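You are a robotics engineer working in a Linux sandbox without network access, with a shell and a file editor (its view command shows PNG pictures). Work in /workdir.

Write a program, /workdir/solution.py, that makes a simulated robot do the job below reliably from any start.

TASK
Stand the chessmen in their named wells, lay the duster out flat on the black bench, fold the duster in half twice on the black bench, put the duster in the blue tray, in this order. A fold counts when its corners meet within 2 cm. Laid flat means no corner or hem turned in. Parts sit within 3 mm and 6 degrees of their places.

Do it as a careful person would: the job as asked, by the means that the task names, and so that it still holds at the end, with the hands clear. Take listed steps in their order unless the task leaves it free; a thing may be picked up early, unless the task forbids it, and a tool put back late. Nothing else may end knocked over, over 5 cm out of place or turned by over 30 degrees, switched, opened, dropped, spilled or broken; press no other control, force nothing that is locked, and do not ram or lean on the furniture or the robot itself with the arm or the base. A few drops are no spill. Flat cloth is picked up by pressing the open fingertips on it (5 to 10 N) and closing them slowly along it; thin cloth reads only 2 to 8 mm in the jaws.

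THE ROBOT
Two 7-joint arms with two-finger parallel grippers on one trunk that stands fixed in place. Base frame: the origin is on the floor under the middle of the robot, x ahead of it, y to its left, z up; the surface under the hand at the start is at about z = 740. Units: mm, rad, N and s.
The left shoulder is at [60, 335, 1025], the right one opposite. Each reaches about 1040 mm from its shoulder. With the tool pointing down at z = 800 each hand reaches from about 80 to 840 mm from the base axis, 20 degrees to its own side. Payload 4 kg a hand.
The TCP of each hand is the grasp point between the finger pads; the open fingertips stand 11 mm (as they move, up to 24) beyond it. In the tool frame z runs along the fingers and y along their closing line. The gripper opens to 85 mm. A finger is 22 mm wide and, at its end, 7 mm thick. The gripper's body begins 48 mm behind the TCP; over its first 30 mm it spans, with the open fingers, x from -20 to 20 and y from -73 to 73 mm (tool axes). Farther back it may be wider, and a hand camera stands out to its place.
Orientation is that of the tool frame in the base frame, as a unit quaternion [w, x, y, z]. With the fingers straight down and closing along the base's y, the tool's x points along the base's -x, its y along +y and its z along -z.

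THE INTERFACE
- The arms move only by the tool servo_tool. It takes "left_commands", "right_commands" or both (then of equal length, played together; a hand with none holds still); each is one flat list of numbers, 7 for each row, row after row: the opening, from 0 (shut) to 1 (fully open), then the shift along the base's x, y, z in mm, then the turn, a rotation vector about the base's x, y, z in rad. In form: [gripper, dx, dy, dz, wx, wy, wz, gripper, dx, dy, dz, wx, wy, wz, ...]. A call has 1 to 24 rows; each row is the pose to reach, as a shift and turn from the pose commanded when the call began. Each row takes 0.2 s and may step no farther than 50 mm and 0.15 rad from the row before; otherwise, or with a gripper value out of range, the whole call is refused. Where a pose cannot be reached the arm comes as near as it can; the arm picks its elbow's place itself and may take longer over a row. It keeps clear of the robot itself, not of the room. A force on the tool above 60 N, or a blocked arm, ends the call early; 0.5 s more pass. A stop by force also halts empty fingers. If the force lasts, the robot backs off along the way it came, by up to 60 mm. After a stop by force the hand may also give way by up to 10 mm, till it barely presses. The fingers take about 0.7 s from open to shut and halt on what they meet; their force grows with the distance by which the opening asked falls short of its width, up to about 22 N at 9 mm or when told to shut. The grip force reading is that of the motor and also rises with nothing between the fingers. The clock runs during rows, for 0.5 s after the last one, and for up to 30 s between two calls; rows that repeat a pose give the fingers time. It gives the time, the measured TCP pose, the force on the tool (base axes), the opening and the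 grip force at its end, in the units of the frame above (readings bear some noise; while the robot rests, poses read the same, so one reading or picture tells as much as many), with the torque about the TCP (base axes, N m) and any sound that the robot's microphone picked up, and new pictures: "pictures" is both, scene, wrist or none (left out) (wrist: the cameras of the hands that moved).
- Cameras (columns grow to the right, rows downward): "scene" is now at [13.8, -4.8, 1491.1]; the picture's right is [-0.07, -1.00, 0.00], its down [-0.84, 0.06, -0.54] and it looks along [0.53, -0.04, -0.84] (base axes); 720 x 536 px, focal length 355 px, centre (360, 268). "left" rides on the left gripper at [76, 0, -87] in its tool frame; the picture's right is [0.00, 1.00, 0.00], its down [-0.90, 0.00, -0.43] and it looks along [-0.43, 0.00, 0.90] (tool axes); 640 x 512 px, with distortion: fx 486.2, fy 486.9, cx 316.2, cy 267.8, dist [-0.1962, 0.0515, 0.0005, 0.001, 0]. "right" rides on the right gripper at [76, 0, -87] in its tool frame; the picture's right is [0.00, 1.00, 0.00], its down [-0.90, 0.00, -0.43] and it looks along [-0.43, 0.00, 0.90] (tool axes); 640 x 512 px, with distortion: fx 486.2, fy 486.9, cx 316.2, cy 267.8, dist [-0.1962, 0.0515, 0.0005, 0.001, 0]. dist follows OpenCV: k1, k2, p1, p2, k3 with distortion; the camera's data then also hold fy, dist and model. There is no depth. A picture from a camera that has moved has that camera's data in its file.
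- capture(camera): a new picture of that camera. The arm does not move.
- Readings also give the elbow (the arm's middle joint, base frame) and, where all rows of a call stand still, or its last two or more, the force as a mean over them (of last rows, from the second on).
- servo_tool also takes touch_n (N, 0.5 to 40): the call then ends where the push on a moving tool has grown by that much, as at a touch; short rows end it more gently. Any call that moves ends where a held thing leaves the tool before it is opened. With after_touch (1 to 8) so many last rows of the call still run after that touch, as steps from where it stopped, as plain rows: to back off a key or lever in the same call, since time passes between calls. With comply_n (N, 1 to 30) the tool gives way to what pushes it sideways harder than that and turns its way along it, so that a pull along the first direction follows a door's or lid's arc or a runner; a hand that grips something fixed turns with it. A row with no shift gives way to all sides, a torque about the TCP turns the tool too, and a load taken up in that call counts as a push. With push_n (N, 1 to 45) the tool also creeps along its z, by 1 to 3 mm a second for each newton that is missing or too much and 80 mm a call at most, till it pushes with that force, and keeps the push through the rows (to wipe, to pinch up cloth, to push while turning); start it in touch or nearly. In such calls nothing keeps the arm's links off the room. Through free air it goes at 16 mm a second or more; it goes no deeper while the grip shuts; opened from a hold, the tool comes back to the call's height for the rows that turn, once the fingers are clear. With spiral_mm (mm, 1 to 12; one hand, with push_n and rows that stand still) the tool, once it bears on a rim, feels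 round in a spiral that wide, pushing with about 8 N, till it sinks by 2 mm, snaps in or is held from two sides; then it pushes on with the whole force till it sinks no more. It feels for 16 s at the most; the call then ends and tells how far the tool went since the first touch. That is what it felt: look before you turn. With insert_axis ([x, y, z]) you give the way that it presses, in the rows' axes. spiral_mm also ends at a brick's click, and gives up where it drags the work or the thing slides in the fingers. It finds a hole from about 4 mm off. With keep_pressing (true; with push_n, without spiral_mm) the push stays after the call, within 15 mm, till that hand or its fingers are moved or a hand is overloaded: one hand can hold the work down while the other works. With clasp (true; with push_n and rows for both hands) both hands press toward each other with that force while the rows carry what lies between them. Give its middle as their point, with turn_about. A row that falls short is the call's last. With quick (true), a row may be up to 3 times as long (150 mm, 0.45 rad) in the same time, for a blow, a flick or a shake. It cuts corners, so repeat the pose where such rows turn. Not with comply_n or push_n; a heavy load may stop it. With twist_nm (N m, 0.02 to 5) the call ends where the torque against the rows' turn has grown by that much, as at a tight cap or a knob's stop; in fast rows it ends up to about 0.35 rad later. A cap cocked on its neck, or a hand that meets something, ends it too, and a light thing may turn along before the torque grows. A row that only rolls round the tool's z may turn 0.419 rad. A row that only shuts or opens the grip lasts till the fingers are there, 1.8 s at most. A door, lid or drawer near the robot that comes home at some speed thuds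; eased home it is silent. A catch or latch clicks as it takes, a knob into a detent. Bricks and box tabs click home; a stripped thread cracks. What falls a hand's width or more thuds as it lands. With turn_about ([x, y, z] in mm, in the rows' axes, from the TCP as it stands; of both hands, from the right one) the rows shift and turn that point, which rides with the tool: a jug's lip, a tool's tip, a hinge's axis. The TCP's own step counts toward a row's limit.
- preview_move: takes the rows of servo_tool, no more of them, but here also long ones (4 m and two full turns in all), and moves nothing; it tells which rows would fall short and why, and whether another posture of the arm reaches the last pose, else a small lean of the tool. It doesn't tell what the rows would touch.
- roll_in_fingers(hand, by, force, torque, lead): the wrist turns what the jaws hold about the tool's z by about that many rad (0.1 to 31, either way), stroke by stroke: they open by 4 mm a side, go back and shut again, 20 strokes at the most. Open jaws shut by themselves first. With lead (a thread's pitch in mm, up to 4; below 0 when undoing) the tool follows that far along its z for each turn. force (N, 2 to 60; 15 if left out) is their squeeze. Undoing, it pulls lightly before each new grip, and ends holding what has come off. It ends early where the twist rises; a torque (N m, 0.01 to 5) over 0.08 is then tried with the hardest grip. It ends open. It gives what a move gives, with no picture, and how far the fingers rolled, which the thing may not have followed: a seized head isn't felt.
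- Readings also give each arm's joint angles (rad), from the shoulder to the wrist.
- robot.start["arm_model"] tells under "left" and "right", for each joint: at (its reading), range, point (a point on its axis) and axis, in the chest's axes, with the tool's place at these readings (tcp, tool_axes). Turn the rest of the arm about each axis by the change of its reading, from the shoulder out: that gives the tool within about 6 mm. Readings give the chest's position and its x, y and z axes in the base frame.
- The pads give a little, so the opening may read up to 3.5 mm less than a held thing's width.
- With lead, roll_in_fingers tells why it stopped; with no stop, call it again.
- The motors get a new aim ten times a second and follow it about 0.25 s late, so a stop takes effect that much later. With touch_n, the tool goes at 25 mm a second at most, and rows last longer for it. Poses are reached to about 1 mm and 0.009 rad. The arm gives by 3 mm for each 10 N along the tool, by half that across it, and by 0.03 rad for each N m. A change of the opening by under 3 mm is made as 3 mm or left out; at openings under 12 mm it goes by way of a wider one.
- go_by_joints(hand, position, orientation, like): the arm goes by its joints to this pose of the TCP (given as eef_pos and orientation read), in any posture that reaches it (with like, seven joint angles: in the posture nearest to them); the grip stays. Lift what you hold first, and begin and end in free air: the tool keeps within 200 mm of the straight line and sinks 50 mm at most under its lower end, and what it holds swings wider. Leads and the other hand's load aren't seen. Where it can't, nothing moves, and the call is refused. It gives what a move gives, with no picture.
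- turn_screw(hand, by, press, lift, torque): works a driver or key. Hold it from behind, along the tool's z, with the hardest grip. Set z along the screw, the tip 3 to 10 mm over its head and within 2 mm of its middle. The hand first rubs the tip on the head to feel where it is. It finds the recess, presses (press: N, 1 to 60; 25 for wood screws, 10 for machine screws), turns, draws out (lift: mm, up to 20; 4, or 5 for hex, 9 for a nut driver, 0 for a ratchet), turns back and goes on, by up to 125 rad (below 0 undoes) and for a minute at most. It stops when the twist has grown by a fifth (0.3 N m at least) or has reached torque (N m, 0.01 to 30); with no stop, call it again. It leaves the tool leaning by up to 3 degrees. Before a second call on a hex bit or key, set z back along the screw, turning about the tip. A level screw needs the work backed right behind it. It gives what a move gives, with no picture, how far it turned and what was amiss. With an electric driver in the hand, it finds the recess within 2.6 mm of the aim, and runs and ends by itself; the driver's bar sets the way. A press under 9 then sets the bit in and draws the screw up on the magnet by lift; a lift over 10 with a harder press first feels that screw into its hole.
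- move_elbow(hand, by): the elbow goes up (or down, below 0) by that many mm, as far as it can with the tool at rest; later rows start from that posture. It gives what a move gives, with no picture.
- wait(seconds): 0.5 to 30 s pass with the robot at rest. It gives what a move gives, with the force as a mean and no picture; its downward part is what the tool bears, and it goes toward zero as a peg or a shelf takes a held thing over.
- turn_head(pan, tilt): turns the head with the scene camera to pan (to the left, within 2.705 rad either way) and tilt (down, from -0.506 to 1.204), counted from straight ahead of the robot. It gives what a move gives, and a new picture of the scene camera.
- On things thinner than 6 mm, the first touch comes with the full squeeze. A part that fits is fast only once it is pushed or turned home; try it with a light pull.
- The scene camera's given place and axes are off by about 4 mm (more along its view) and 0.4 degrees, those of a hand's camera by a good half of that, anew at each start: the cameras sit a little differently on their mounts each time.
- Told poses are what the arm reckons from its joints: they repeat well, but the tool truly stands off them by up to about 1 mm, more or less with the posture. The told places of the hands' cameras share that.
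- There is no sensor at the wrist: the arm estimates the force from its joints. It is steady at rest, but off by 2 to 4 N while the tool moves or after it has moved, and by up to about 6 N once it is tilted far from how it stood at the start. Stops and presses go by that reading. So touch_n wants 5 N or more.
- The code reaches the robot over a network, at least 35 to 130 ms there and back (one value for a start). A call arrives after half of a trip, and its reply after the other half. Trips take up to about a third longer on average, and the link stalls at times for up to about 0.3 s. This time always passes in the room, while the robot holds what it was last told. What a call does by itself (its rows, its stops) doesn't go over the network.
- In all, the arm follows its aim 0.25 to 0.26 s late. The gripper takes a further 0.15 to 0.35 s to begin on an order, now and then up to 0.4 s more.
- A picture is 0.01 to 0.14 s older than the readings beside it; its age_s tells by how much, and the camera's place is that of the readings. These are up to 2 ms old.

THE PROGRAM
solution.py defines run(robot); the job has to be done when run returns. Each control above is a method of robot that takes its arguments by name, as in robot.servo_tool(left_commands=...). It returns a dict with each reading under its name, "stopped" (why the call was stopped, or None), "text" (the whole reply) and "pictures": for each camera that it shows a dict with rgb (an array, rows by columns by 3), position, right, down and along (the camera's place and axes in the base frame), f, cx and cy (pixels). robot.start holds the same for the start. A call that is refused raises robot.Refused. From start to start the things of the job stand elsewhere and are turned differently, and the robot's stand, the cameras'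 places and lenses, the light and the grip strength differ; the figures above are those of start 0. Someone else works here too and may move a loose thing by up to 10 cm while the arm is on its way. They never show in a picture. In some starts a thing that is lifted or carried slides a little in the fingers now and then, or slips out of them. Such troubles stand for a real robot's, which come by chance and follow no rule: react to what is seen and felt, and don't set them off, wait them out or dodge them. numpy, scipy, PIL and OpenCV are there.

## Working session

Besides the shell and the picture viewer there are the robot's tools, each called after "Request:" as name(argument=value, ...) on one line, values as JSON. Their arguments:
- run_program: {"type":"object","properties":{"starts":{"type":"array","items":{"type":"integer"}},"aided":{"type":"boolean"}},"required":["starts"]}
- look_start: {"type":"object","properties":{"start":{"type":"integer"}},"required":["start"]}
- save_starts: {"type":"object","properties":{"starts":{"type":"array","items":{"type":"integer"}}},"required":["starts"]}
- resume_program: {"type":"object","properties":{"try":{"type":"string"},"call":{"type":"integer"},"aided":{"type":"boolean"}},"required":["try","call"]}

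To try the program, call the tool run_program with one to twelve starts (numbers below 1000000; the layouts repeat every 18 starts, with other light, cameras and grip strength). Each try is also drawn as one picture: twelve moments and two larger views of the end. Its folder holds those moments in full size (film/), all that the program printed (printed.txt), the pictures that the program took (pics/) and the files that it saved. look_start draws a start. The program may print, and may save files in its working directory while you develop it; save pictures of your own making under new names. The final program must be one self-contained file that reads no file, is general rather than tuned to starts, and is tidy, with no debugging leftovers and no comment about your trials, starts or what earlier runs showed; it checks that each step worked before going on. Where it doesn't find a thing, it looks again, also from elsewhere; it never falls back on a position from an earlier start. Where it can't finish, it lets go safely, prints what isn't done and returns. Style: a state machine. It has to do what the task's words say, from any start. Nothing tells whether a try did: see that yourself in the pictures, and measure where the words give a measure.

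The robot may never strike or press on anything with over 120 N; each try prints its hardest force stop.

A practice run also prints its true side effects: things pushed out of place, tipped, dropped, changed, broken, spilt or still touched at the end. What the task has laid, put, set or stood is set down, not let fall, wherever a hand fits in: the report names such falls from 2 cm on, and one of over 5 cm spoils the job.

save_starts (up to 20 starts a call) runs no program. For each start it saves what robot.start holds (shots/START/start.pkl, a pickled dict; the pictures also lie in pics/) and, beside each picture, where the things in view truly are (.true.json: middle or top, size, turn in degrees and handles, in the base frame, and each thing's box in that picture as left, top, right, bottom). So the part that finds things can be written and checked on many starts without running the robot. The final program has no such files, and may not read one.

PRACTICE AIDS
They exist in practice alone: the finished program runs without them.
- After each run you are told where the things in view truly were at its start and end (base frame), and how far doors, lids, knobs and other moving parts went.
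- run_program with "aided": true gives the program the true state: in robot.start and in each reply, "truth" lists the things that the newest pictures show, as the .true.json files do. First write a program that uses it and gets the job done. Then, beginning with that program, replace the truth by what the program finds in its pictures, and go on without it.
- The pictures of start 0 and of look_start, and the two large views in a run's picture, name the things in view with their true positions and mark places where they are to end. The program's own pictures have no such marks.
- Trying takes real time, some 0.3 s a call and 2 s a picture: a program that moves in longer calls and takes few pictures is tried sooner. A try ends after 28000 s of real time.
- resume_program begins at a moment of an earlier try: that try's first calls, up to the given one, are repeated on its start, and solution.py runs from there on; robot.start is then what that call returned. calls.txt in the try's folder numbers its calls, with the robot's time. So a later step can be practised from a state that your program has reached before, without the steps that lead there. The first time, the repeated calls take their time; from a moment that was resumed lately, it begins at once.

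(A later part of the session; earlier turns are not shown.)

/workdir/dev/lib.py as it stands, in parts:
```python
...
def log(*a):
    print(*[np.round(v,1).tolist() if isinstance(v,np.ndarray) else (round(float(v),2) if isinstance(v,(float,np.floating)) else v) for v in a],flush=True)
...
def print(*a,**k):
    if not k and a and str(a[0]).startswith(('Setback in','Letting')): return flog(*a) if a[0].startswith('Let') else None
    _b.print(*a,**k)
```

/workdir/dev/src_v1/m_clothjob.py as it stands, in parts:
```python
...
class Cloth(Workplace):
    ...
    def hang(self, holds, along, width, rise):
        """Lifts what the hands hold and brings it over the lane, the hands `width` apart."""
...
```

View /workdir/runs/052_start9/shots.png

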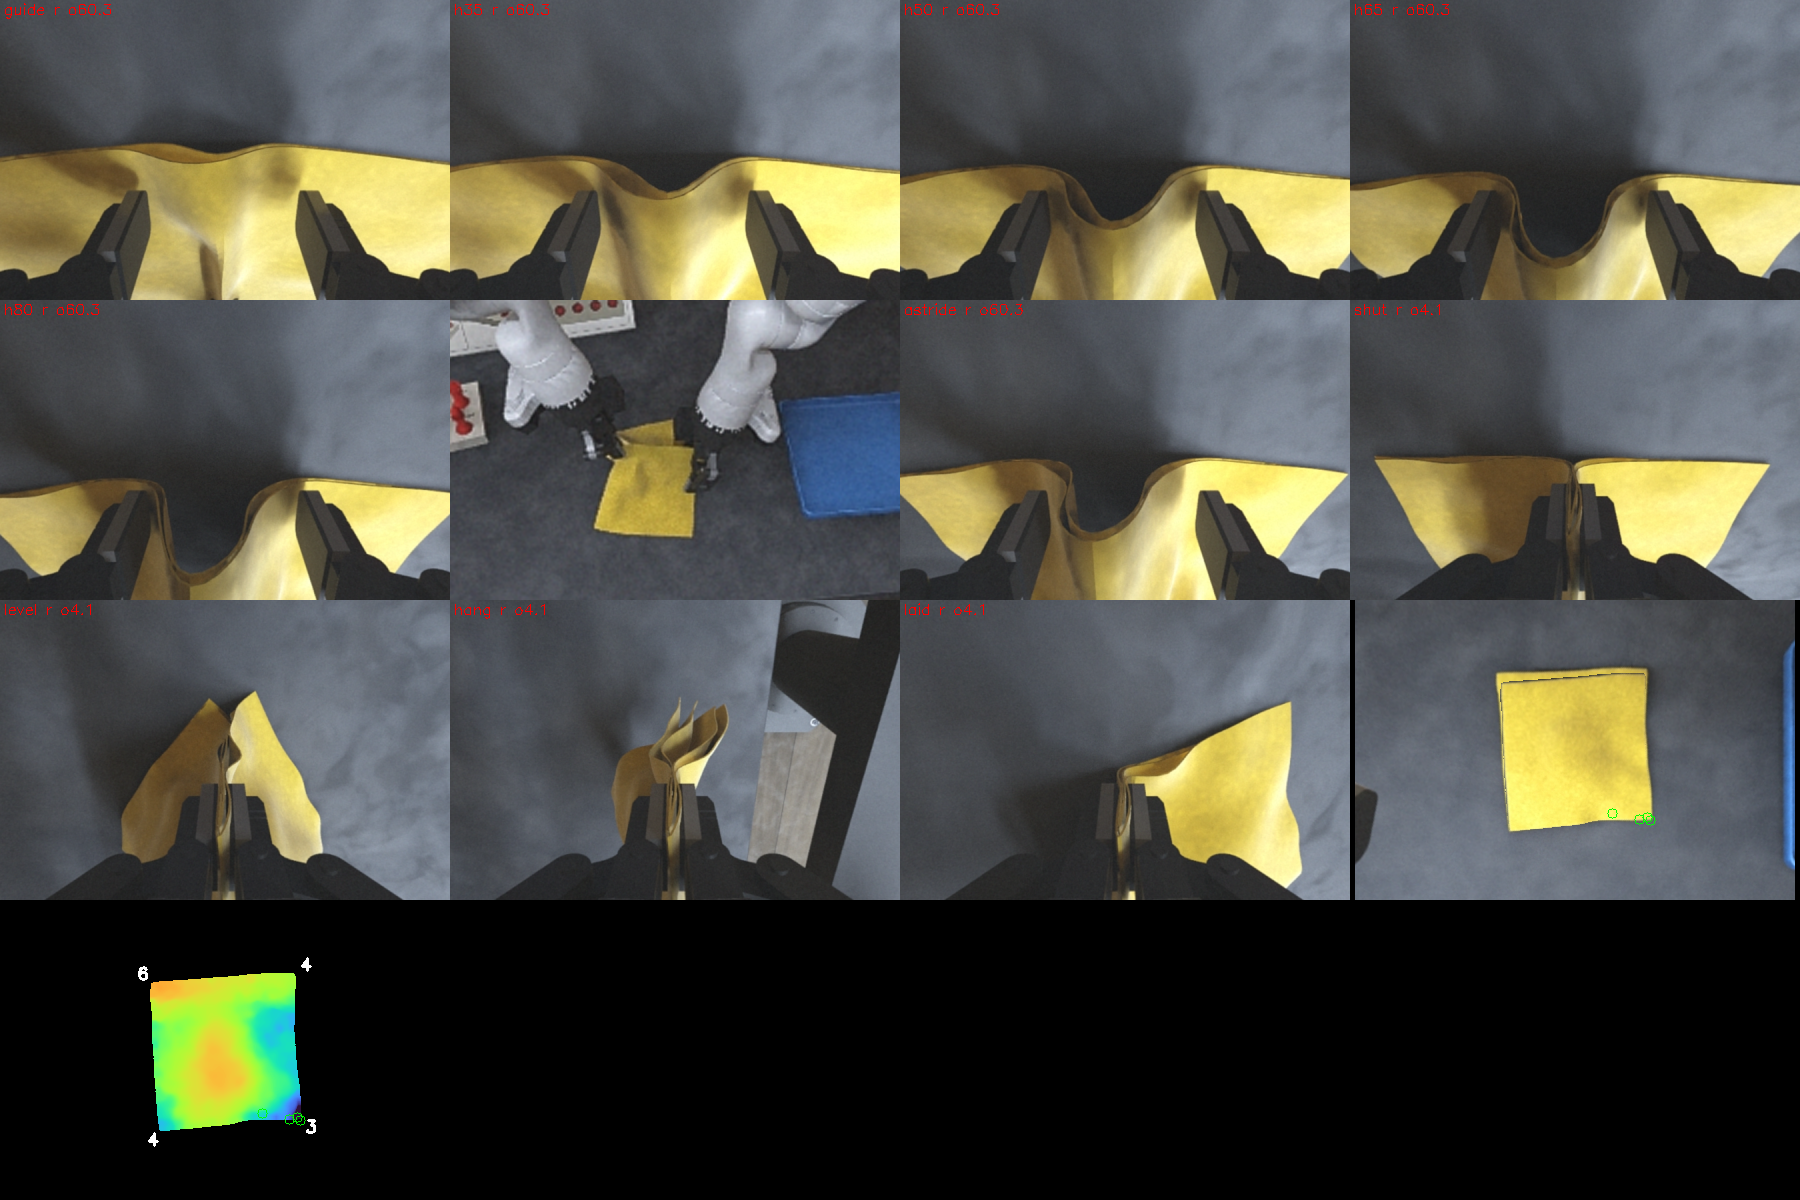

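```bash
cd /workdir && cat dev/brief.py; python3 dev/brief.py 050 3000; cat dev/t_off.py; cat dev/layouts.py | head -30
```

```text
import re,sys,glob,json,numpy as np
# one line per run: states of the cloth part, setbacks
for f in sorted(glob.glob(f'runs/{sys.argv[1]}_start*/log.txt'),key=lambda f:int(f.split('start')[1].split('/')[0])):
    out=[]; st=''
    for l in open(f):
        w=l.split()
        if not w: continue
        if w[0]=='STATE':
            st=w[1]
            if st in('first_fold','second_fold','put_in_tray','move_duster','find_duster'): out.append({'first_fold':'F1','second_fold':'F2','put_in_tray':'TRAY','move_duster':'mv','find_duster':'find'}[st]+(f'@{float(w[3]):.0f}' if st=='find_duster' else ''))
        elif w[0]=='spread': out.append(w[3])
        elif w[0]=='scan' and w[1]!='by':
            m=re.search(r'\[\[.*\]\]',l); C=np.array(json.loads(m.group())) if m else None; a=float(w[3])
            if out and out[-1] in('F1','F2','TRAY') and C is not None:
                D=np.linalg.norm(C[:,None]-C,axis=2); out[-1]+='('+(f'{np.sort(D,1)[:,1].max():.0f}' if out[-1]=='F1' else f'{D.max():.0f}')+')'
            else: out.append(f'{a*100:.0f}')
        elif w[0]=='untidy': u=max(json.loads(re.search(r'\[.*?\]',l).group())); out[-1]+=f'u{u:.1f}' if u<2 else ''
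        elif w[0]=='SETBACK': out.append('!'+st+':'+re.sub(r"SETBACK Setback\(.(the )?|.\) t [0-9.]* call",'',l.strip()).replace('hand did not arrive','')[-48:]+'!')
    print(f[9:-8],' '.join(out)[:int(sys.argv[2]) if len(sys.argv)>2 else 420])
start4 18 24 find@313 24 cc- 47 46 CH+ !spread:; the commanded pose is now the measured one 317! find@466 21 c+ 31 cc+ 65 64 HC- 96 CC- 49 CH+ 43 42 HH- 96 CC- 102u0.6 F1(14)u0.6 F2(60)u1.4 c+ 36 cc- 77 CH+ 83 82 CH- 101u0.6 F1(28)u0.4 F2(118) cc- 32 31 cc- 59 HC+ 98 98u1.0 F1(11)u1.4 CH- 32 30 c+ 33 cc- 95 CC+ 100 CC- 102u1.4 CC- 103u1.1 CC- 103 CC- 102u0.7 F1(16)u0.9 F2(31)u1.3 c+ 30 29 cc- 36 34 cc- 47 47 HC+ 52 51 cc- 95u1.6 CC+ 97u1.2 CC- 101u1.1 CC- 102u1.1 CC- 100u0.9 F1(12)u1.0 CC- 66 CC- 101u1.1 CC-
start6 20 find@269 20 cc- !spread:right : out of reach 241! find@358 21 cc- 36 34 c+ 37 cc- 42 41 c+ 55 c+ 51 cc- 75 HC+ 95 95 CC- 102u0.7 F1(15)u0.9 F2(20)u0.6 TRAY(40) mv 35 cc- 55 CH+ 96 97u1.7 CC- 103u0.6 F1 !first_fold:; the commanded pose is now the measured one 739! find@1294 23 cc- 32 31 cc- 30 29 HC+ 78 78 CC+ 100u1.1 CC- 102u0.9 F1(21)u0.4 F2(65)u0.4 TRAY(81) mv 25 cc- 57 56 hh+ 62 61 HH- 94 CC+ 102u0.8 F1(15)u0.6 F2(51)u1.3 c+ 32 cc- 42 42 CH+ 64 64 CC- 51 CC+ 84 CC- 102u0.6 F1 !first_fold: the commanded pose is now the measured one 1436! find@2607 21 cc- 31 31 cc- 28 28 cc- 36 36 CH+
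start9 21 find@262 20 cc- !spread:right : out of reach 242! find@352 30 cc- 50 46 cc+ 81 CC- 103u0.6 F1(4)u0.4 F2(78) c+ 26 26 c+ 53 CH+ 37 cc- 52 52 HC+ 100 CC- 100u1.1 CC- 102u0.8 F1(12)u1.2 CC- 65 CC+ 92 CC- 104u0.5 F1(8)u1.2 CC- 103u0.5 F1(9)u0.7 F2(60)u1.8 c+ 26 27 cc+ 29 29 HH+ 35 35 HC+ 79 CC- 102u0.9 F1(10)u0.5 F2(46)u1.0 TRAY(50)u1.6 mv 32 cc- 28 25 cc+ 37 36 c+ 31 cc+ 49 HC- 50 49 CC- 97 CC+ 102u0.6 F1(5)u0.6 F2(124) c+ 26 26 c+ 35 cc+ 45 45 cc- 61 HC+
import sys,time,pickle,glob,json; sys.path.insert(0,'dev')
import lib
from lib import *
lib._LOG.append(sys.stdout)
class Fake:
    class Refused(Exception): pass
    def __init__(s,n): s.start=pickle.load(open(f'shots/{n}/start.pkl','rb'))
def offline(n):
    job=Job(Fake(n)); g={}; men={}
    for f in glob.glob(f'shots/{n}/pics/*.true.json'):
        for t in json.load(open(f))['things']:
            g[t['name']]=t
            if t['name'].startswith('red'): men[tuple(np.round(t['centre'][:2]))]=t
    st=g['cream show stand']; job.stand=Stand(*st['centre'][:2],np.radians(st['yaw']))
    be=g['black bench']['top'] if 'black bench' in g else [610,80]
    job.tray=Tray(be[0]-170,be[1]-360,0); job.front=be[0]-390
    job.labels=['BISHOP','QUEEN','KING','BISHOP','ROOK','KNIGHT','KNIGHT','ROOK']
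    job.loose=[Man(KINDS[t['name'].split()[1].upper()],at_height(t['centre'],740),turn_z(np.radians(t['yaw']))) for t in men.values()]
    return job
if __name__=='__main__':
    lib._LOG[0]=open('/dev/null','w')
    for n in range(18):
        job=offline(n); t0=time.time(); out=[]
        while job.loose:
            job.choose(); c=job.plan_transfer(job.man,job.well)[0]; job.loose.remove(job.man); job.seated.add(job.well)
            out.append(f'{job.man.kind.name[:2]}{job.well}:{c:.0f}/{np.degrees(job.grasp[1]):.0f}')
        print(n,*out,round(time.time()-t0,1))
import json,glob,numpy as np,cv2
ims=[]
for s in range(18):
    T={}; men=[]
    for f in glob.glob(f'shots/{s}/pics/*.true.json'):
        for t in json.load(open(f))['things']:
            if t['name'].startswith('red'): men.append(t)
            else: T[t['name']]=t
    im=np.full((250,400,3),255,np.uint8)
    P=lambda p:(int(200-p[1]/4),int(270-p[0]/4))
    def rect(c,sz,yaw,col):
        a=np.radians(yaw);R=np.array([[np.cos(a),-np.sin(a)],[np.sin(a),np.cos(a)]])
        pts=[P(np.array(c[:2])+R@(np.array(q)*np.array(sz[:2])/2)) for q in((1,1),(1,-1),(-1,-1),(-1,1))]
        cv2.fillPoly(im,[np.array(pts)],col)
    tr=T['blue tray']['centre'] if 'blue tray' in T else T['tray']['top'] if 'tray' in T else (0,-900)
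    rect((tr[0]+170,tr[1]+360),(780,1380),0,(120,120,120))
    rect(tr,(220,220),0,(255,100,0))
    for n,col in(('leaflet',(255,255,255)),('cream show stand',(180,230,240))):
        t=T.get(n); t and rect(t['centre'],t['size'],t['yaw'],col)
    cv2.fillPoly(im,[np.array([P(c) for c in T['duster']['corners']])],(0,220,255))
    for t in men: cv2.circle(im,P(t['centre']),3,(0,0,255),-1)
    for y in(335,-335): cv2.circle(im,P((60,y)),5,(0,0,0),-1)
    cv2.rectangle(im,P((330,140)),P((610,-140)),(0,255,0),1)
    cv2.putText(im,str(s),(3,15),0,.6,(0,0,0),2); ims.append(im)
ims+= [ims[0]*0]*2
cv2.imwrite('pics/m.png',np.vstack([np.hstack(ims[i:i+4]) for i in range(0,20,4)]))
```

```bash
cd /workdir && cat > dev/f1s.py <<'E'
import re,sys,glob,json,numpy as np,cv2
run,state=sys.argv[1],sys.argv[2]; ims=[]
for f in sorted(glob.glob(f'runs/{run}_start*/log.txt'),key=lambda f:int(f.split('start')[1].split('/')[0])):
    armed=False; hang=''; prev=None
    for l in open(f):
        w=l.split()
        if not w: continue
        if w[0]=='STATE' and w[1]==state: armed=True; hang=''
        if w[0]=='SETBACK': armed=False
        if w[0] in('hang','pinched','crest','caught') and armed: hang+=' '+' '.join(w[1:])
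        if w[0]=='scan' and w[1]!='by':
            if armed:
                m=re.search(r'\[\[.*\]\]',l); C=np.array(json.loads(m.group())) if m else np.zeros((4,3)); D=np.linalg.norm(C[:,None]-C,axis=2)
                g=np.sort(D,1)[:,1].max() if state=='first_fold' else D.max()
                print(f[9:-8],w[1],f'gap {g:.0f}',C.round().astype(int).tolist() if len(sys.argv)>3 else '',hang[:150] if len(sys.argv)>3 else '')
                a=cv2.imread(f[:-7]+f'scan{int(w[1]):02d}.png'); p=cv2.imread(f[:-7]+f'scan{int(w[1])-1:02d}.png')
                im=np.vstack([p[440+30:-30,30:-30],a[30:410,30:-30],a[470:-30,30:-30]]); im=cv2.resize(im,None,fx=.66,fy=.66,interpolation=cv2.INTER_AREA); cv2.putText(im,f'{f[14:-8]} {w[1]} g{g:.0f}',(3,268),0,.5,(255,255,255),1); ims.append(im); armed=False
n=min(7,len(ims))
while len(ims)%n: ims.append(ims[0]*0)
cv2.imwrite('pics/m.png',np.vstack([np.hstack(ims[i:i+n]) for i in range(0,len(ims),n)]))
E
python3 dev/f1s.py 050 first_fold v
```

```text
start4 15 gap 14 [[619, -122, 741], [328, -115, 753], [321, -119, 741], [614, -121, 741]]  1.98 0.52 2 [468.0, 3.5] 90 0.5 1 left [595.5, -42.2] 44 2.0 right [339.6, -38.6] 44 2.0
start4 22 gap 28 [[658, 27, 746], [381, 6, 740], [363, 27, 742], [647, 26, 745]]  2.07 0.35 2 [508.0, -97.5] -90 0.3 1 left [359.0, -15.1] 44 2.0 right [616.5, -19.4] 44 2.0
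start4 29 gap 11 [[369, 21, 741], [643, 19, 748], [653, 22, 750], [373, 27, 742]]  1.89 0.35 2 [508.0, -97.5] -90 0.3 4 left [254.9, -28.1] 44 2.0 right [505.6, -43.9] 44 2.0
start4 39 gap 16 [[319, -122, 746], [606, -120, 742], [622, -122, 744], [326, -122, 744]]  1.89 0.52 2 [468.0, 3.5] 90 0.5 -3 left [615.7, -43.7] 44 2.0 right [359.3, -54.9] 44 2.0
start4 54 gap 12 [[325, 29, 741], [616, 16, 752], [618, 19, 741], [323, 24, 741]]  1.83 0.45 2 [468.0, -97.5] -90 0.3 5 left [349.3, -13.6] 44 2.4 right [599.5, -35.0] 44 1.7
start6 14 gap 15 [[342, -124, 741], [352, -127, 741], [637, -192, 741], [627, -201, 747]]  2.76 1.02 2 [521.1, -39.2] 75 0.5 74 left [476.4, -12.0] 44 2.0 right [479.2, -270.7] 44 2.0
start6 31 gap 21 [[633, -202, 741], [623, -197, 748], [352, -121, 761], [346, -125, 741]]  2.77 1.02 2 [521.1, -39.2] 75 0.5 74 left [476.8, -17.2] 44 2.0 right [481.7, -277.3] 44 2.0
start6 41 gap 15 [[343, -126, 741], [628, -199, 745], [629, -199, 760], [347, -128, 746]]  2.44 1.02 2 [521.1, -39.2] 75 0.5 -13 left [315.3, -138.2] 44 2.0 right [571.0, -147.6] 44 2.3
start9 7 gap 4 [[327, -78, 742], [331, -77, 741], [625, -79, 741], [625, -78, 743]]  1.49 0.26 2 [478.0, 45.5] 90 0.5 0 left [621.4, -5.0] 44 1.9 right [360.6, -6.8] 44 1.9
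start9 18 gap 12 [[640, -48, 741], [350, -77, 749], [341, -77, 741], [636, -52, 741]]  1.37 0.26 2 [478.0, 45.5] 90 0.5 -1 left [616.8, -13.0] 44 1.9 right [358.8, -16.4] 44 1.9
start9 22 gap 8 [[328, -79, 744], [624, -81, 741], [626, -79, 748], [332, -75, 744]]  1.62 0.26 2 [478.0, 45.5] 90 0.5 -1 left [625.1, 6.0] 44 1.9 right [364.9, 1.9] 44 1.9
start9 24 gap 9 [[329, -79, 741], [334, -79, 741], [630, -78, 741], [624, -81, 747]]  1.58 0.26 2 [478.0, 45.5] 90 0.5 0 left [618.4, 5.3] 44 1.9 right [358.5, 4.8] 44 1.9
start9 34 gap 10 [[626, -79, 741], [619, -81, 748], [329, -79, 741], [336, -77, 741]]  1.3 0.26 2 [478.0, 45.5] 90 0.5 -1 left [616.7, -13.0] 44 1.9 right [358.9, -19.5] 44 2.2
start9 48 gap 5 [[330, -80, 741], [623, -76, 743], [628, -78, 742], [332, -81, 741]]  1.3 0.26 2 [478.0, 45.5] 90 0.5 0 left [581.0, -9.4] 44 1.9 right [325.8, -7.6] 44 1.9
```

View /workdir/pics/m.png

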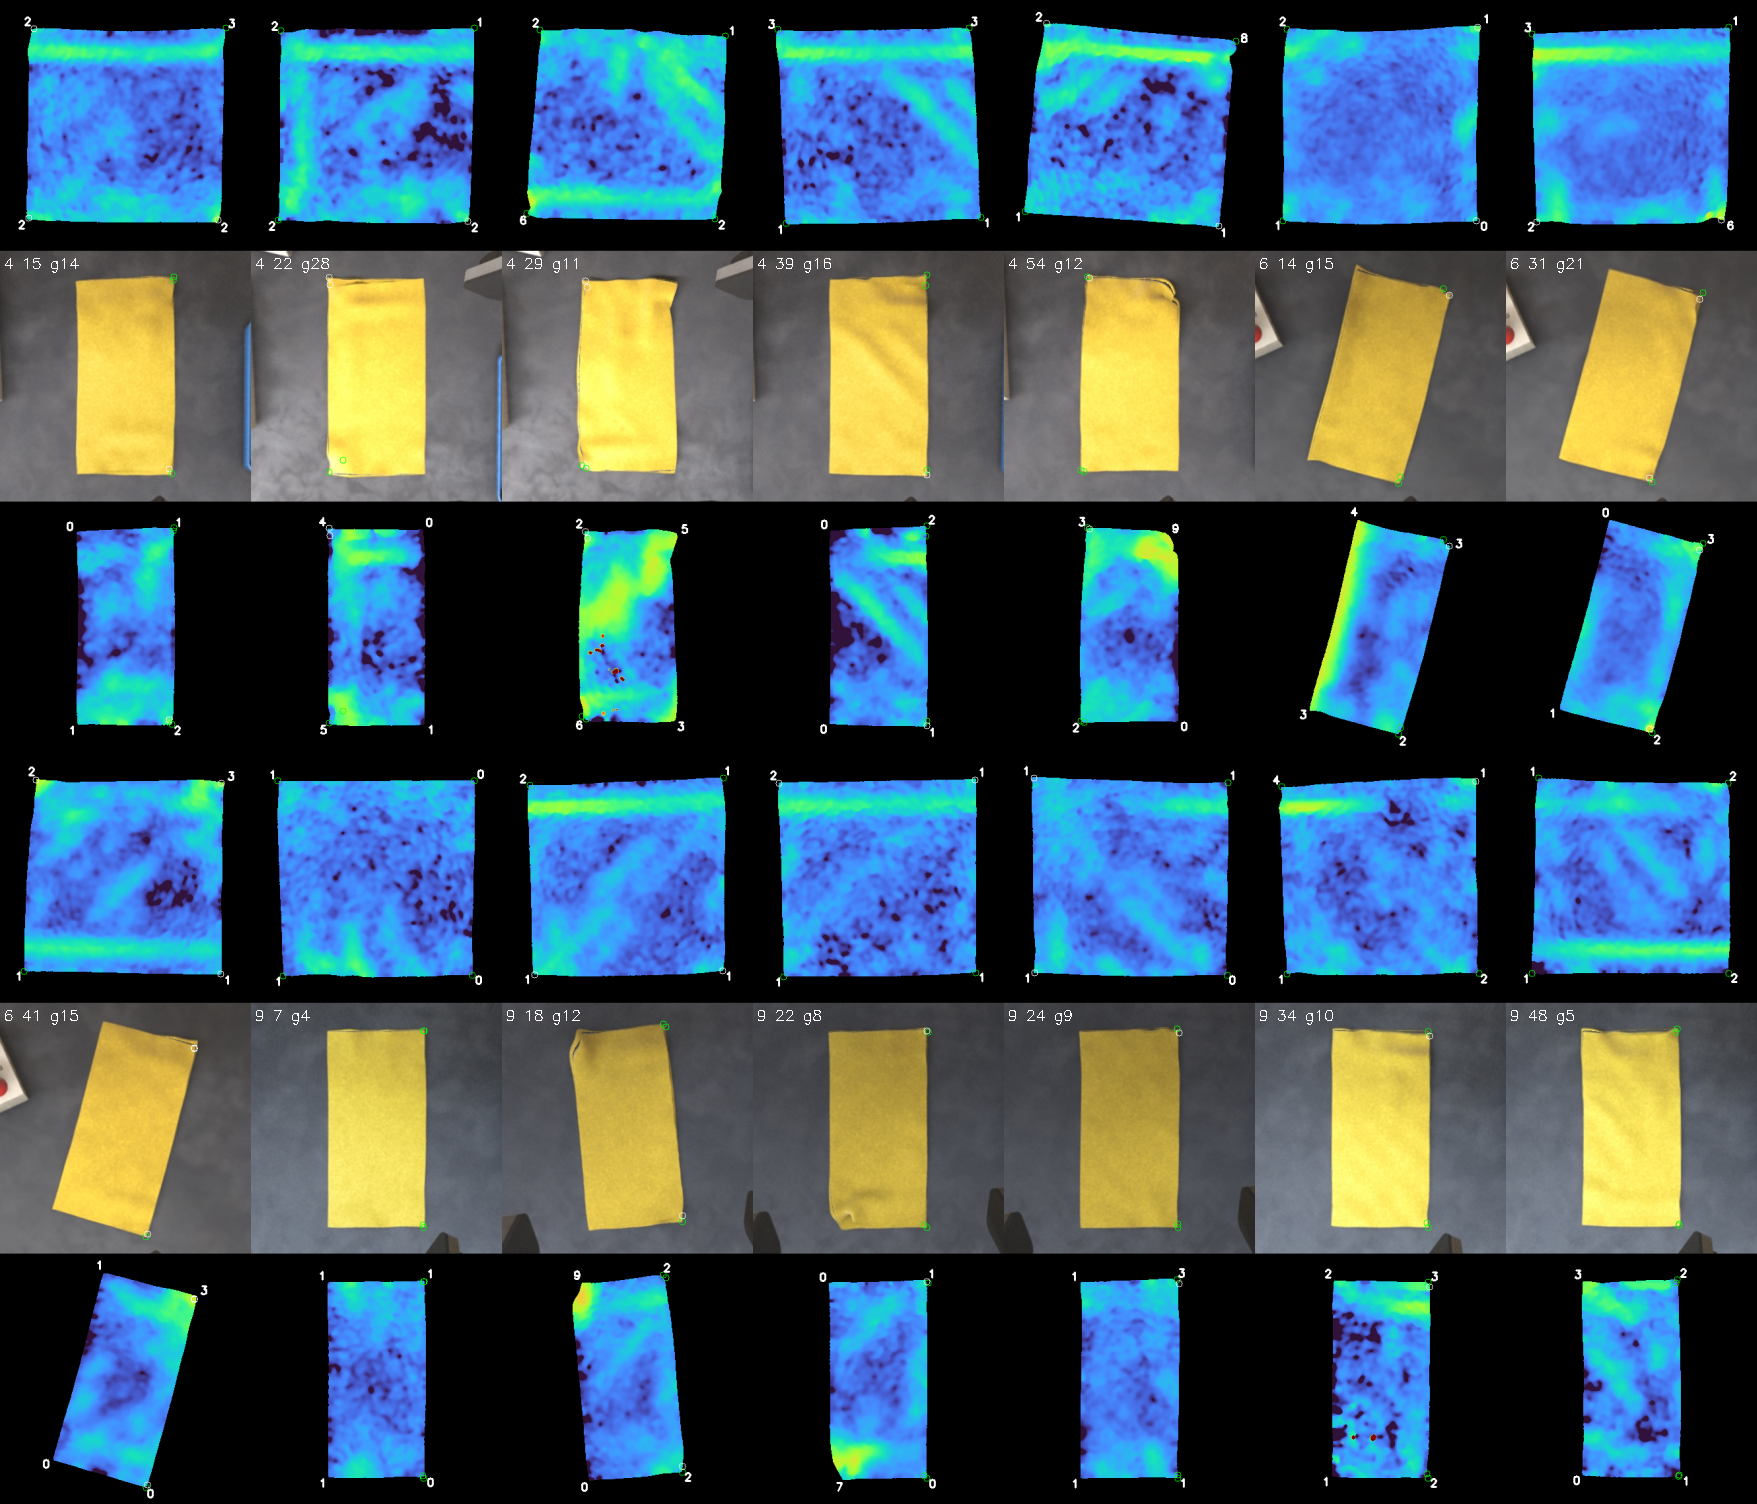

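```bash
cd /workdir && cat > dev/ridges.py <<'E'
import re,sys,glob,json,numpy as np,cv2
run=sys.argv[1]; ims=[]
for f in sorted(glob.glob(f'runs/{run}_start*/log.txt'),key=lambda f:int(f.split('start')[1].split('/')[0])):
    info=[]
    for l in open(f):
        w=l.split()
        if not w: continue
        if w[0]=='STATE' and w[1]!='examine': info=[]
        if w[0]=='spread': info=[w[3]]
        if w[0]=='stretched' and info: info+=[f'w{float(w[1]):.0f} T{float(w[2]):.1f}',f'o{w[3]},{w[4]}']
        if w[0]=='scan' and w[1]!='by' and info and float(w[3])>.93:
            a=cv2.imread(f[:-7]+f'scan{int(w[1]):02d}.png'); im=cv2.resize(a[470:-30,30:-30],None,fx=.6,fy=.6,interpolation=cv2.INTER_AREA); im=cv2.copyMakeBorder(im,30,0,0,0,0)
            cv2.putText(im,f'{f[14:-8]}-{w[1]} t{float(w[-3]):.0f} '+info[0],(3,12),0,.5,(255,255,255),1);cv2.putText(im,' '.join(info[1:]),(3,28),0,.5,(255,255,255),1); ims.append(im); info=[]
n=8; ims=ims[int(sys.argv[2]) if len(sys.argv)>2 else 0:][:48]
while len(ims)%n: ims.append(ims[0]*0)
cv2.imwrite('pics/m.png',np.vstack([np.hstack(ims[i:i+n]) for i in range(0,len(ims),n)]))
E
python3 dev/ridges.py 050
```

```text
(no output)
```

View /workdir/pics/m.png

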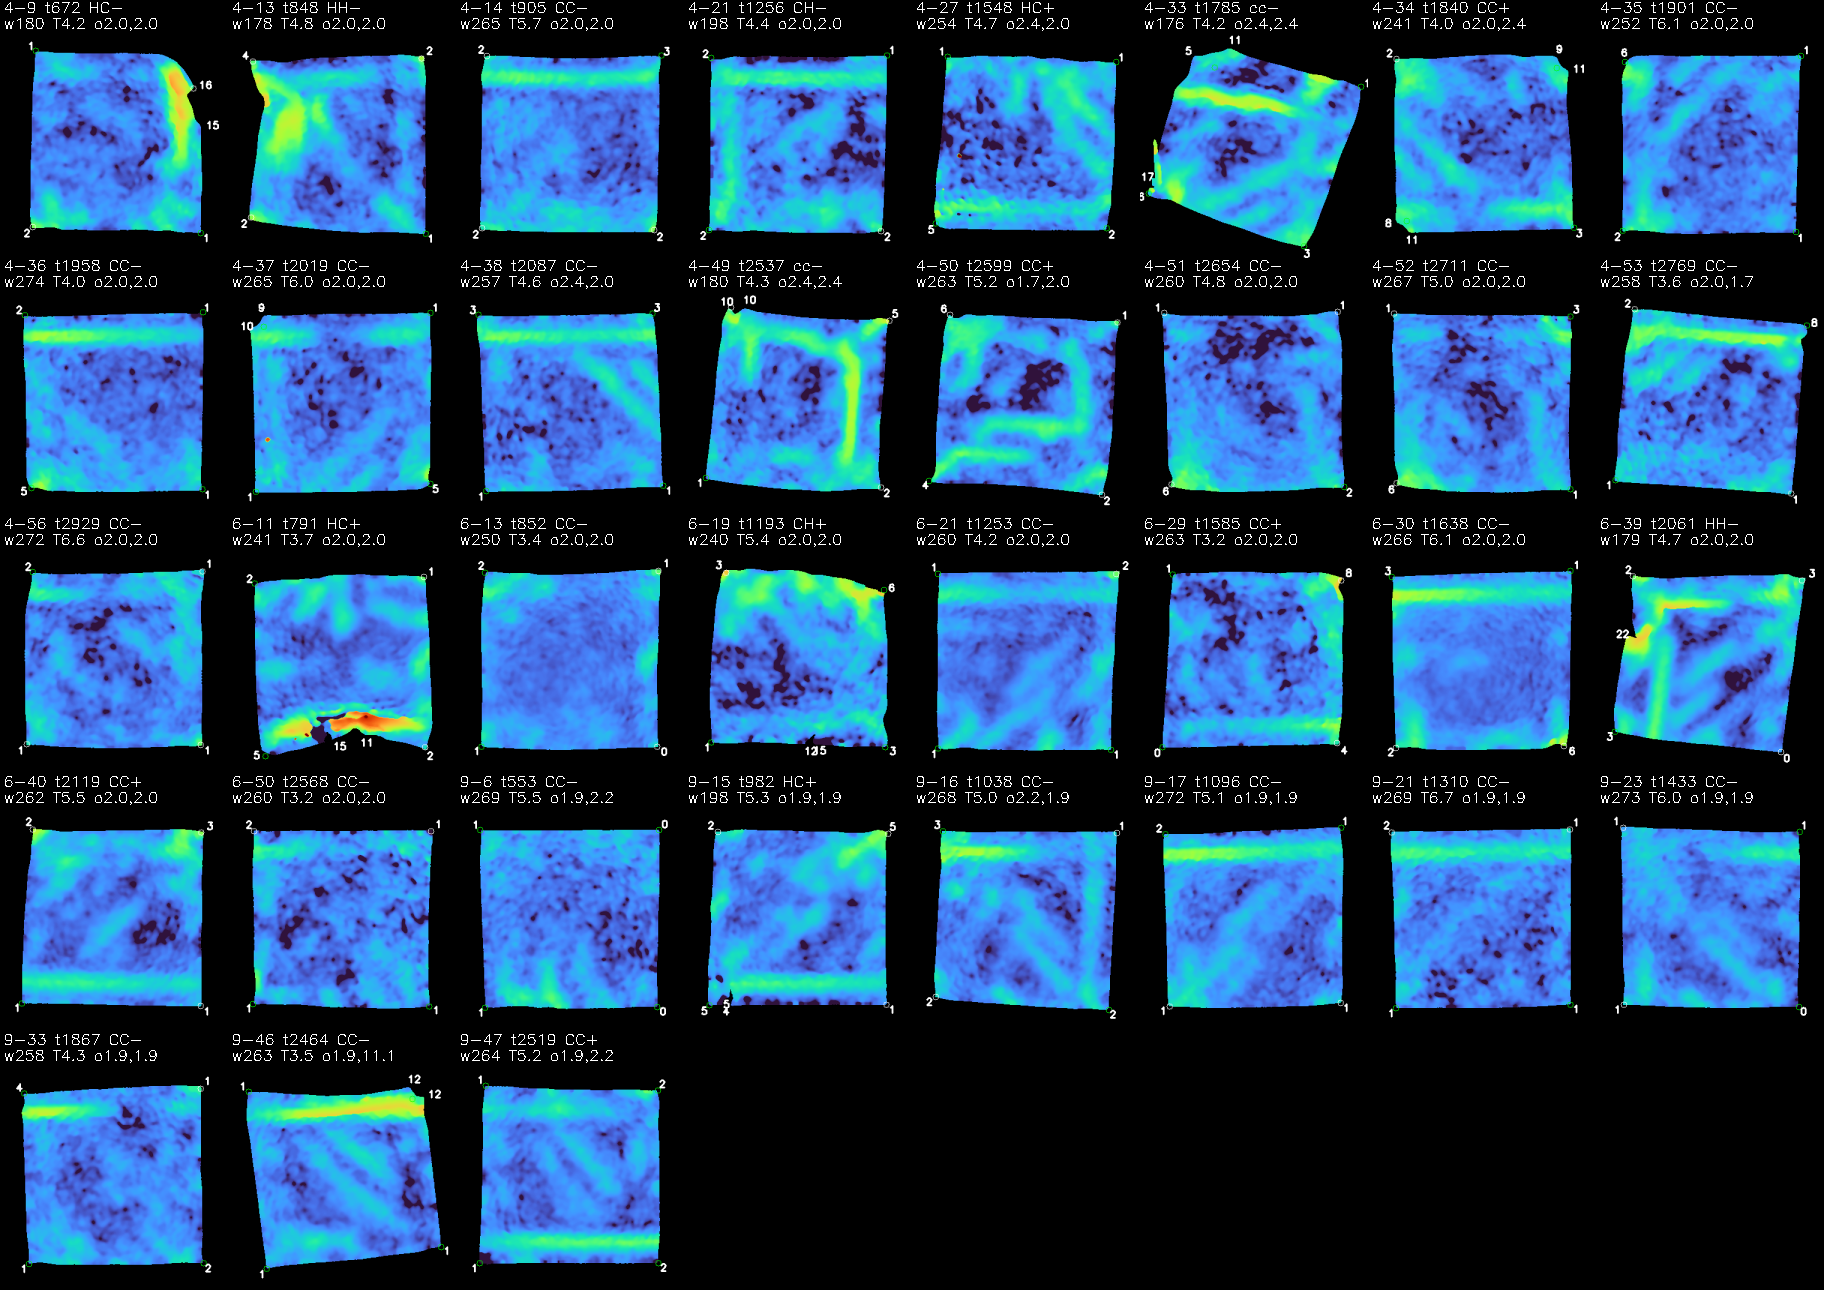

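```bash
cd /workdir && for c in 739 1436; do grep -n -B12 "call $c" runs/050_start6/log.txt | cut -c1-260; awk -v c=$c '$1>=c-3 && $1<=c+1' runs/050_start6/trace.txt | cut -c1-290; done; grep -n -B6 "call 317" runs/050_start4/log.txt | cut -c1-260;  awk -v c=317 '$1>=c-2 && $1<=c+1' runs/050_start4/trace.txt | cut -c1-290; grep -n "short\|Letting" runs/050_start*/log.txt | cut -c1-250; python3 -c "
import pickle,numpy as np
s=pickle.load(open('shots/6/start.pkl','rb'))
for j in s['arm_model']['left']['joints'] if 'joints' in s['arm_model']['left'] else s['arm_model']['left'].items(): print(j)"
```

```text
473-   tip [334.6, -283.2] 1.15 [-0.0, 0.0, 0.41, 2.03, 2.16] true
474-   tip [336.5, 2.1] 1.28 [0.01, 0.11, 0.37, 1.94, 3.17] true
475-   tip [626.7, 1.5] 1.37 [0.01, 0.0, 0.23, 1.84, 4.43] true
476-   tip [630.7, -297.5] 2.07 [-0.05, 0.0, 0.3, 2.48, 5.68] 
477-  untidy 0 [0.51, 0.28, 0.31, 0.57, 0.44] [298.1, 299.4, 291.6, 286.3]
478-STATE first_fold t 1252.8 rt 2587.94
479- hang 2.75 0.53 2 [508.0, -37.5] 90 0.3 -90
480-  elbow left [323.1, 211.0, 1331.0] [312.0, 200.8, 1336.0] [273.9, 158.7, 1341.9]
481-  moved? 0.0 185549
482-  pinched left [482.3, -12.8] 44 2.0
483-  pinched right [481.6, -271.6] 44 2.0
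484-short left [590.9, -218.2, 906.7] [630.7, -217.3, 918.8] [-2.2, -4.5, 3.0] [0.8, 1.0, -0.1, 0.8, 0.0, 1.1, -0.5] stopped in row 18 (left hand): the arm was blocked; the commanded pose is now the measured one
485:SETBACK Setback('the left hand did not arrive: stopped in row 18 (left hand): the arm was blocked; the commanded pose is now the measured one') t 1283.3 call 739
736 1273.6 servo_t push_n=7.0 |l 482.0 -12.7 763.0 F 0.4 1.7 6.9 o 44.1 q 0.5 0.9 -0.3 1.5 0.3 0.8 0.7 |r 482.4 -271.6 763.1 F -1.8 0.0 6.7 o 44.7 q 0.3 0.7 0.2 1.9 -0.3 0.5 -1.4 
737 1276.5 servo_t push_n=7.0 |l 483.3 -14.0 764.9 F 1.7 1.8 7.5 o 2.0 q 0.5 0.9 -0.3 1.5 0.3 0.8 0.7 |r 482.7 -271.2 765.3 F -2.5 0.1 8.2 o 2.0 q 0.3 0.7 0.2 1.9 -0.3 0.5 -1.4 
738 1278.7 servo_t |l 481.4 -12.3 790.1 F 1.7 1.2 -1.6 o 2.0 q 0.5 0.9 -0.3 1.5 0.3 0.9 0.7 |r 481.4 -271.9 790.7 F -2.8 -0.8 -1.9 o 2.0 q 0.3 0.6 0.3 1.9 -0.3 0.6 -1.4 
739 1283.3 servo_t |l 590.9 -218.2 906.7 F -6.1 0.5 0.5 o 2.0 q 0.8 1.0 -0.1 0.8 0.0 1.1 -0.5 |r 406.6 -226.2 922.4 F 5.6 -1.3 -1.1 o 2.0 q 0.3 0.2 0.0 2.0 0.0 0.8 -0.6 stopped in row 18 (left hand): the arm was blocked; the commanded pose
740 1287.5 servo_t |l 495.5 -89.4 785.2 F -8.0 2.8 0.4 o 2.0 q 0.7 1.0 -0.0 1.2 0.1 1.0 -0.5 |r 308.4 -90.5 786.8 F 7.2 -0.1 0.2 o 2.0 q 0.7 0.5 -0.0 2.2 0.1 0.4 -1.1 
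898-   tip [337.0, -286.1] 0.58 [0.01, 0.0, 0.25, 1.13, 2.03] true
899-   tip [628.8, -290.3] 1.17 [-0.11, 0.0, 0.44, 1.56, 1.8] true
900-   tip [340.4, 5.0] 1.39 [-0.09, 0.0, 0.42, 1.59, 3.15] true
901-   tip [627.0, 5.5] 1.69 [-0.08, 0.0, 0.3, 1.14, 5.96] true
902-  untidy 0 [0.52, 0.52, 0.64, 0.51, 0.45] [286.2, 298.0, 296.7, 286.7]
903-STATE first_fold t 2568.5 rt 5688.22
904- hang 2.73 0.53 2 [508.0, -37.5] 90 0.3 -89
905-  elbow left [323.9, 212.8, 1331.0] [312.0, 200.1, 1335.9] [275.5, 159.0, 1340.9]
906-  moved? 0.0 122503
907-  pinched left [483.1, -10.9] 44 2.0
908-  pinched right [479.4, -268.3] 44 2.0
909-short left [584.7, -214.9, 904.0] [629.9, -218.3, 918.8] [-3.4, -6.0, 3.0] [0.8, 1.0, -0.1, 0.7, 0.0, 1.1, -0.5] stopped in row 18 (left hand): the arm was blocked; the commanded pose is now the measured one
910:SETBACK Setback('the left hand did not arrive: stopped in row 18 (left hand): the arm was blocked; the commanded pose is now the measured one') t 2595.8 call 1436
1433 2586.1 servo_t push_n=7.0 |l 483.7 -11.4 762.7 F 0.3 0.8 7.8 o 44.4 q 0.5 0.9 -0.3 1.5 0.3 0.8 0.7 |r 479.1 -268.5 763.1 F -3.0 -1.1 5.9 o 44.4 q 0.2 0.7 0.1 1.9 -0.1 0.5 -1.6 
1434 2589.0 servo_t push_n=7.0 |l 483.7 -11.8 765.1 F 0.3 -1.9 4.8 o 2.0 q 0.5 0.9 -0.3 1.5 0.3 0.8 0.7 |r 481.5 -268.2 765.3 F -1.8 -1.2 6.0 o 2.0 q 0.2 0.7 0.1 1.9 -0.2 0.5 -1.6 
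1435 2591.1 servo_t |l 483.8 -10.7 790.7 F -0.3 -1.4 -1.6 o 2.0 q 0.5 0.8 -0.3 1.5 0.3 0.9 0.7 |r 479.0 -268.5 791.7 F -2.7 1.2 -1.9 o 2.0 q 0.2 0.6 0.1 1.9 -0.1 0.6 -1.6 
1436 2595.8 servo_t |l 584.7 -214.9 904.0 F -4.8 0.1 -0.5 o 2.0 q 0.8 1.0 -0.1 0.7 0.0 1.1 -0.5 |r 401.1 -226.1 922.1 F 4.0 -2.4 -1.4 o 2.0 q 0.2 0.2 -0.1 2.0 0.1 0.8 -0.6 stopped in row 18 (left hand): the arm was blocked; the commanded pose
1437 2600.2 servo_t |l 495.3 -86.6 786.6 F -5.8 0.0 1.7 o 2.0 q 0.7 0.9 -0.0 1.2 0.0 1.0 -0.5 |r 310.5 -92.4 786.6 F 5.9 -2.3 -0.4 o 2.0 q 0.7 0.6 -0.1 2.2 0.2 0.4 -1.2 
221-  moved? 0.0 74609
222-  pinched left [494.5, 45.8] 44 2.4
223-  pinched right [526.5, -186.6] 44 1.4
224-  stretched 261.42 3.35 2.4 1.4
225-  fit in 0 260.57
226-short left [466.4, 84.4, 866.0] [421.0, 83.3, 809.0] [-0.0, -0.2, -0.2] [0.4, 0.6, -0.2, 1.7, 0.2, 0.9, 1.0] stopped in row 18 (right hand): the held thing left the tool; the commanded pose is now the measured one
227:SETBACK Setback('the left hand did not arrive: stopped in row 18 (right hand): the held thing left the tool; the commanded pose is now the measured one') t 453.5 call 317
315 444.2 servo_t |l 586.0 85.4 1144.7 F -0.3 -3.1 0.5 o 2.4 q 0.3 0.6 -0.3 0.7 0.2 1.7 1.2 |r 587.6 -178.3 1143.8 F -0.2 2.3 -1.6 o 1.4 q 0.4 0.6 0.2 0.7 -0.1 1.8 -1.6 
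316 449.4 servo_t quick=True |l 585.6 85.6 1144.2 F 1.9 -2.2 -1.0 o 2.4 q 0.3 0.6 -0.3 0.7 0.2 1.7 1.1 |r 587.8 -178.3 1144.0 F 0.1 2.6 0.3 o 1.4 q 0.4 0.6 0.2 0.7 -0.1 1.8 -1.6 
317 453.5 servo_t |l 466.4 84.4 866.0 F 1.2 1.7 0.6 o 2.4 q 0.4 0.6 -0.2 1.7 0.2 0.9 1.0 |r 465.8 -178.4 866.3 F 0.5 -0.2 -0.2 o 0.0 q 0.5 0.5 0.2 1.8 -0.1 0.8 -1.6 stopped in row 18 (right hand): the held thing left the tool; the comm
318 454.9 servo_t |l 466.5 84.5 866.0 F 1.3 1.7 0.7 o 2.4 q 0.4 0.6 -0.2 1.7 0.2 0.9 1.0 |r 465.9 -178.5 866.4 F 0.7 -0.2 -0.1 o 29.9 q 0.5 0.5 0.2 1.8 -0.1 0.8 -1.6 
runs/050_start4/log.txt:226:short left [466.4, 84.4, 866.0] [421.0, 83.3, 809.0] [-0.0, -0.2, -0.2] [0.4, 0.6, -0.2, 1.7, 0.2, 0.9, 1.0] stopped in row 18 (right hand): the held thing left the tool; the commanded pose is now the measured one
runs/050_start6/log.txt:192:short right [562.6, -224.9, 779.5] [556.6, -225.5, 768.0] [-0.1, 0.9, 0.2] [0.3, 0.8, 0.1, 1.6, -0.1, 0.7, -0.9] None
runs/050_start6/log.txt:194:short right [416.1, -178.8, 827.6] [422.3, -177.9, 838.9] [0.4, -0.9, 0.1] [0.4, 0.5, 0.0, 2.0, -0.0, 0.6, -1.2] None
runs/050_start6/log.txt:195:Letting go on the spot: the right hand did not arrive: out of reach.
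runs/050_start6/log.txt:484:short left [590.9, -218.2, 906.7] [630.7, -217.3, 918.8] [-2.2, -4.5, 3.0] [0.8, 1.0, -0.1, 0.8, 0.0, 1.1, -0.5] stopped in row 18 (left hand): the arm was blocked; the commanded pose is now the measured one
runs/050_start6/log.txt:909:short left [584.7, -214.9, 904.0] [629.9, -218.3, 918.8] [-3.4, -6.0, 3.0] [0.8, 1.0, -0.1, 0.7, 0.0, 1.1, -0.5] stopped in row 18 (left hand): the arm was blocked; the commanded pose is now the measured one
runs/050_start9/log.txt:188:short right [601.9, -110.0, 779.7] [594.3, -109.2, 768.0] [0.1, 0.9, 0.3] [0.4, 0.9, -0.0, 1.3, 0.0, 0.9, -1.2] None
runs/050_start9/log.txt:190:short right [458.5, -134.4, 800.8] [466.5, -134.8, 812.4] [-0.2, -0.8, -0.4] [0.4, 0.7, -0.1, 1.8, 0.0, 0.7, -1.3] None
runs/050_start9/log.txt:191:Letting go on the spot: the right hand did not arrive: out of reach.
runs/050_start9/log.txt:340:short right [344.2, -10.3, 970.1] [351.9, -17.2, 1067.5] [-26.2, -17.7, 28.3] [1.0, 0.2, 0.0, 2.0, 0.2, 0.7, -2.2] stopped in row 9 (right hand): the arm was blocked; the commanded pose is now the measured one
('at', [0.50213, 0.63129, 1.09153, 1.48039, -0.56269, 1.37026, -2.51991])
('range', [[-3.05433, 3.05433], [-2.19911, 2.19911], [-3.05433, 3.05433], [0.03491, 2.53073], [-3.05433, 3.05433], [-2.04204, 2.04204], [-3.05433, 3.05433]])
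('point', [[60.0, 330.0, -128.4], [62.6, 334.7, 0.0], [174.5, 280.5, 169.8], [285.9, 216.0, 336.3], [454.6, 330.1, 291.7], [539.1, 390.4, 270.7], [539.3, 390.5, 103.3]])
('axis', [[0.0, 0.0, -1.0], [0.4813, 0.8765, 0.0], [0.5173, -0.284, 0.8073], [-0.4059, 0.749, 0.5236], [0.7971, 0.5705, -0.1981], [-0.5819, 0.8133, 0.0008], [0.0005, 0.0013, -1.0]])
('slides', [False, False, False, False, False, False, False])
('tcp', [539.4, 390.7, -38.8])
('tool_axes', [[-1.0, 0.0006, -0.0005], [0.0006, 1.0, 0.0013], [0.0005, 0.0013, -1.0]])
```

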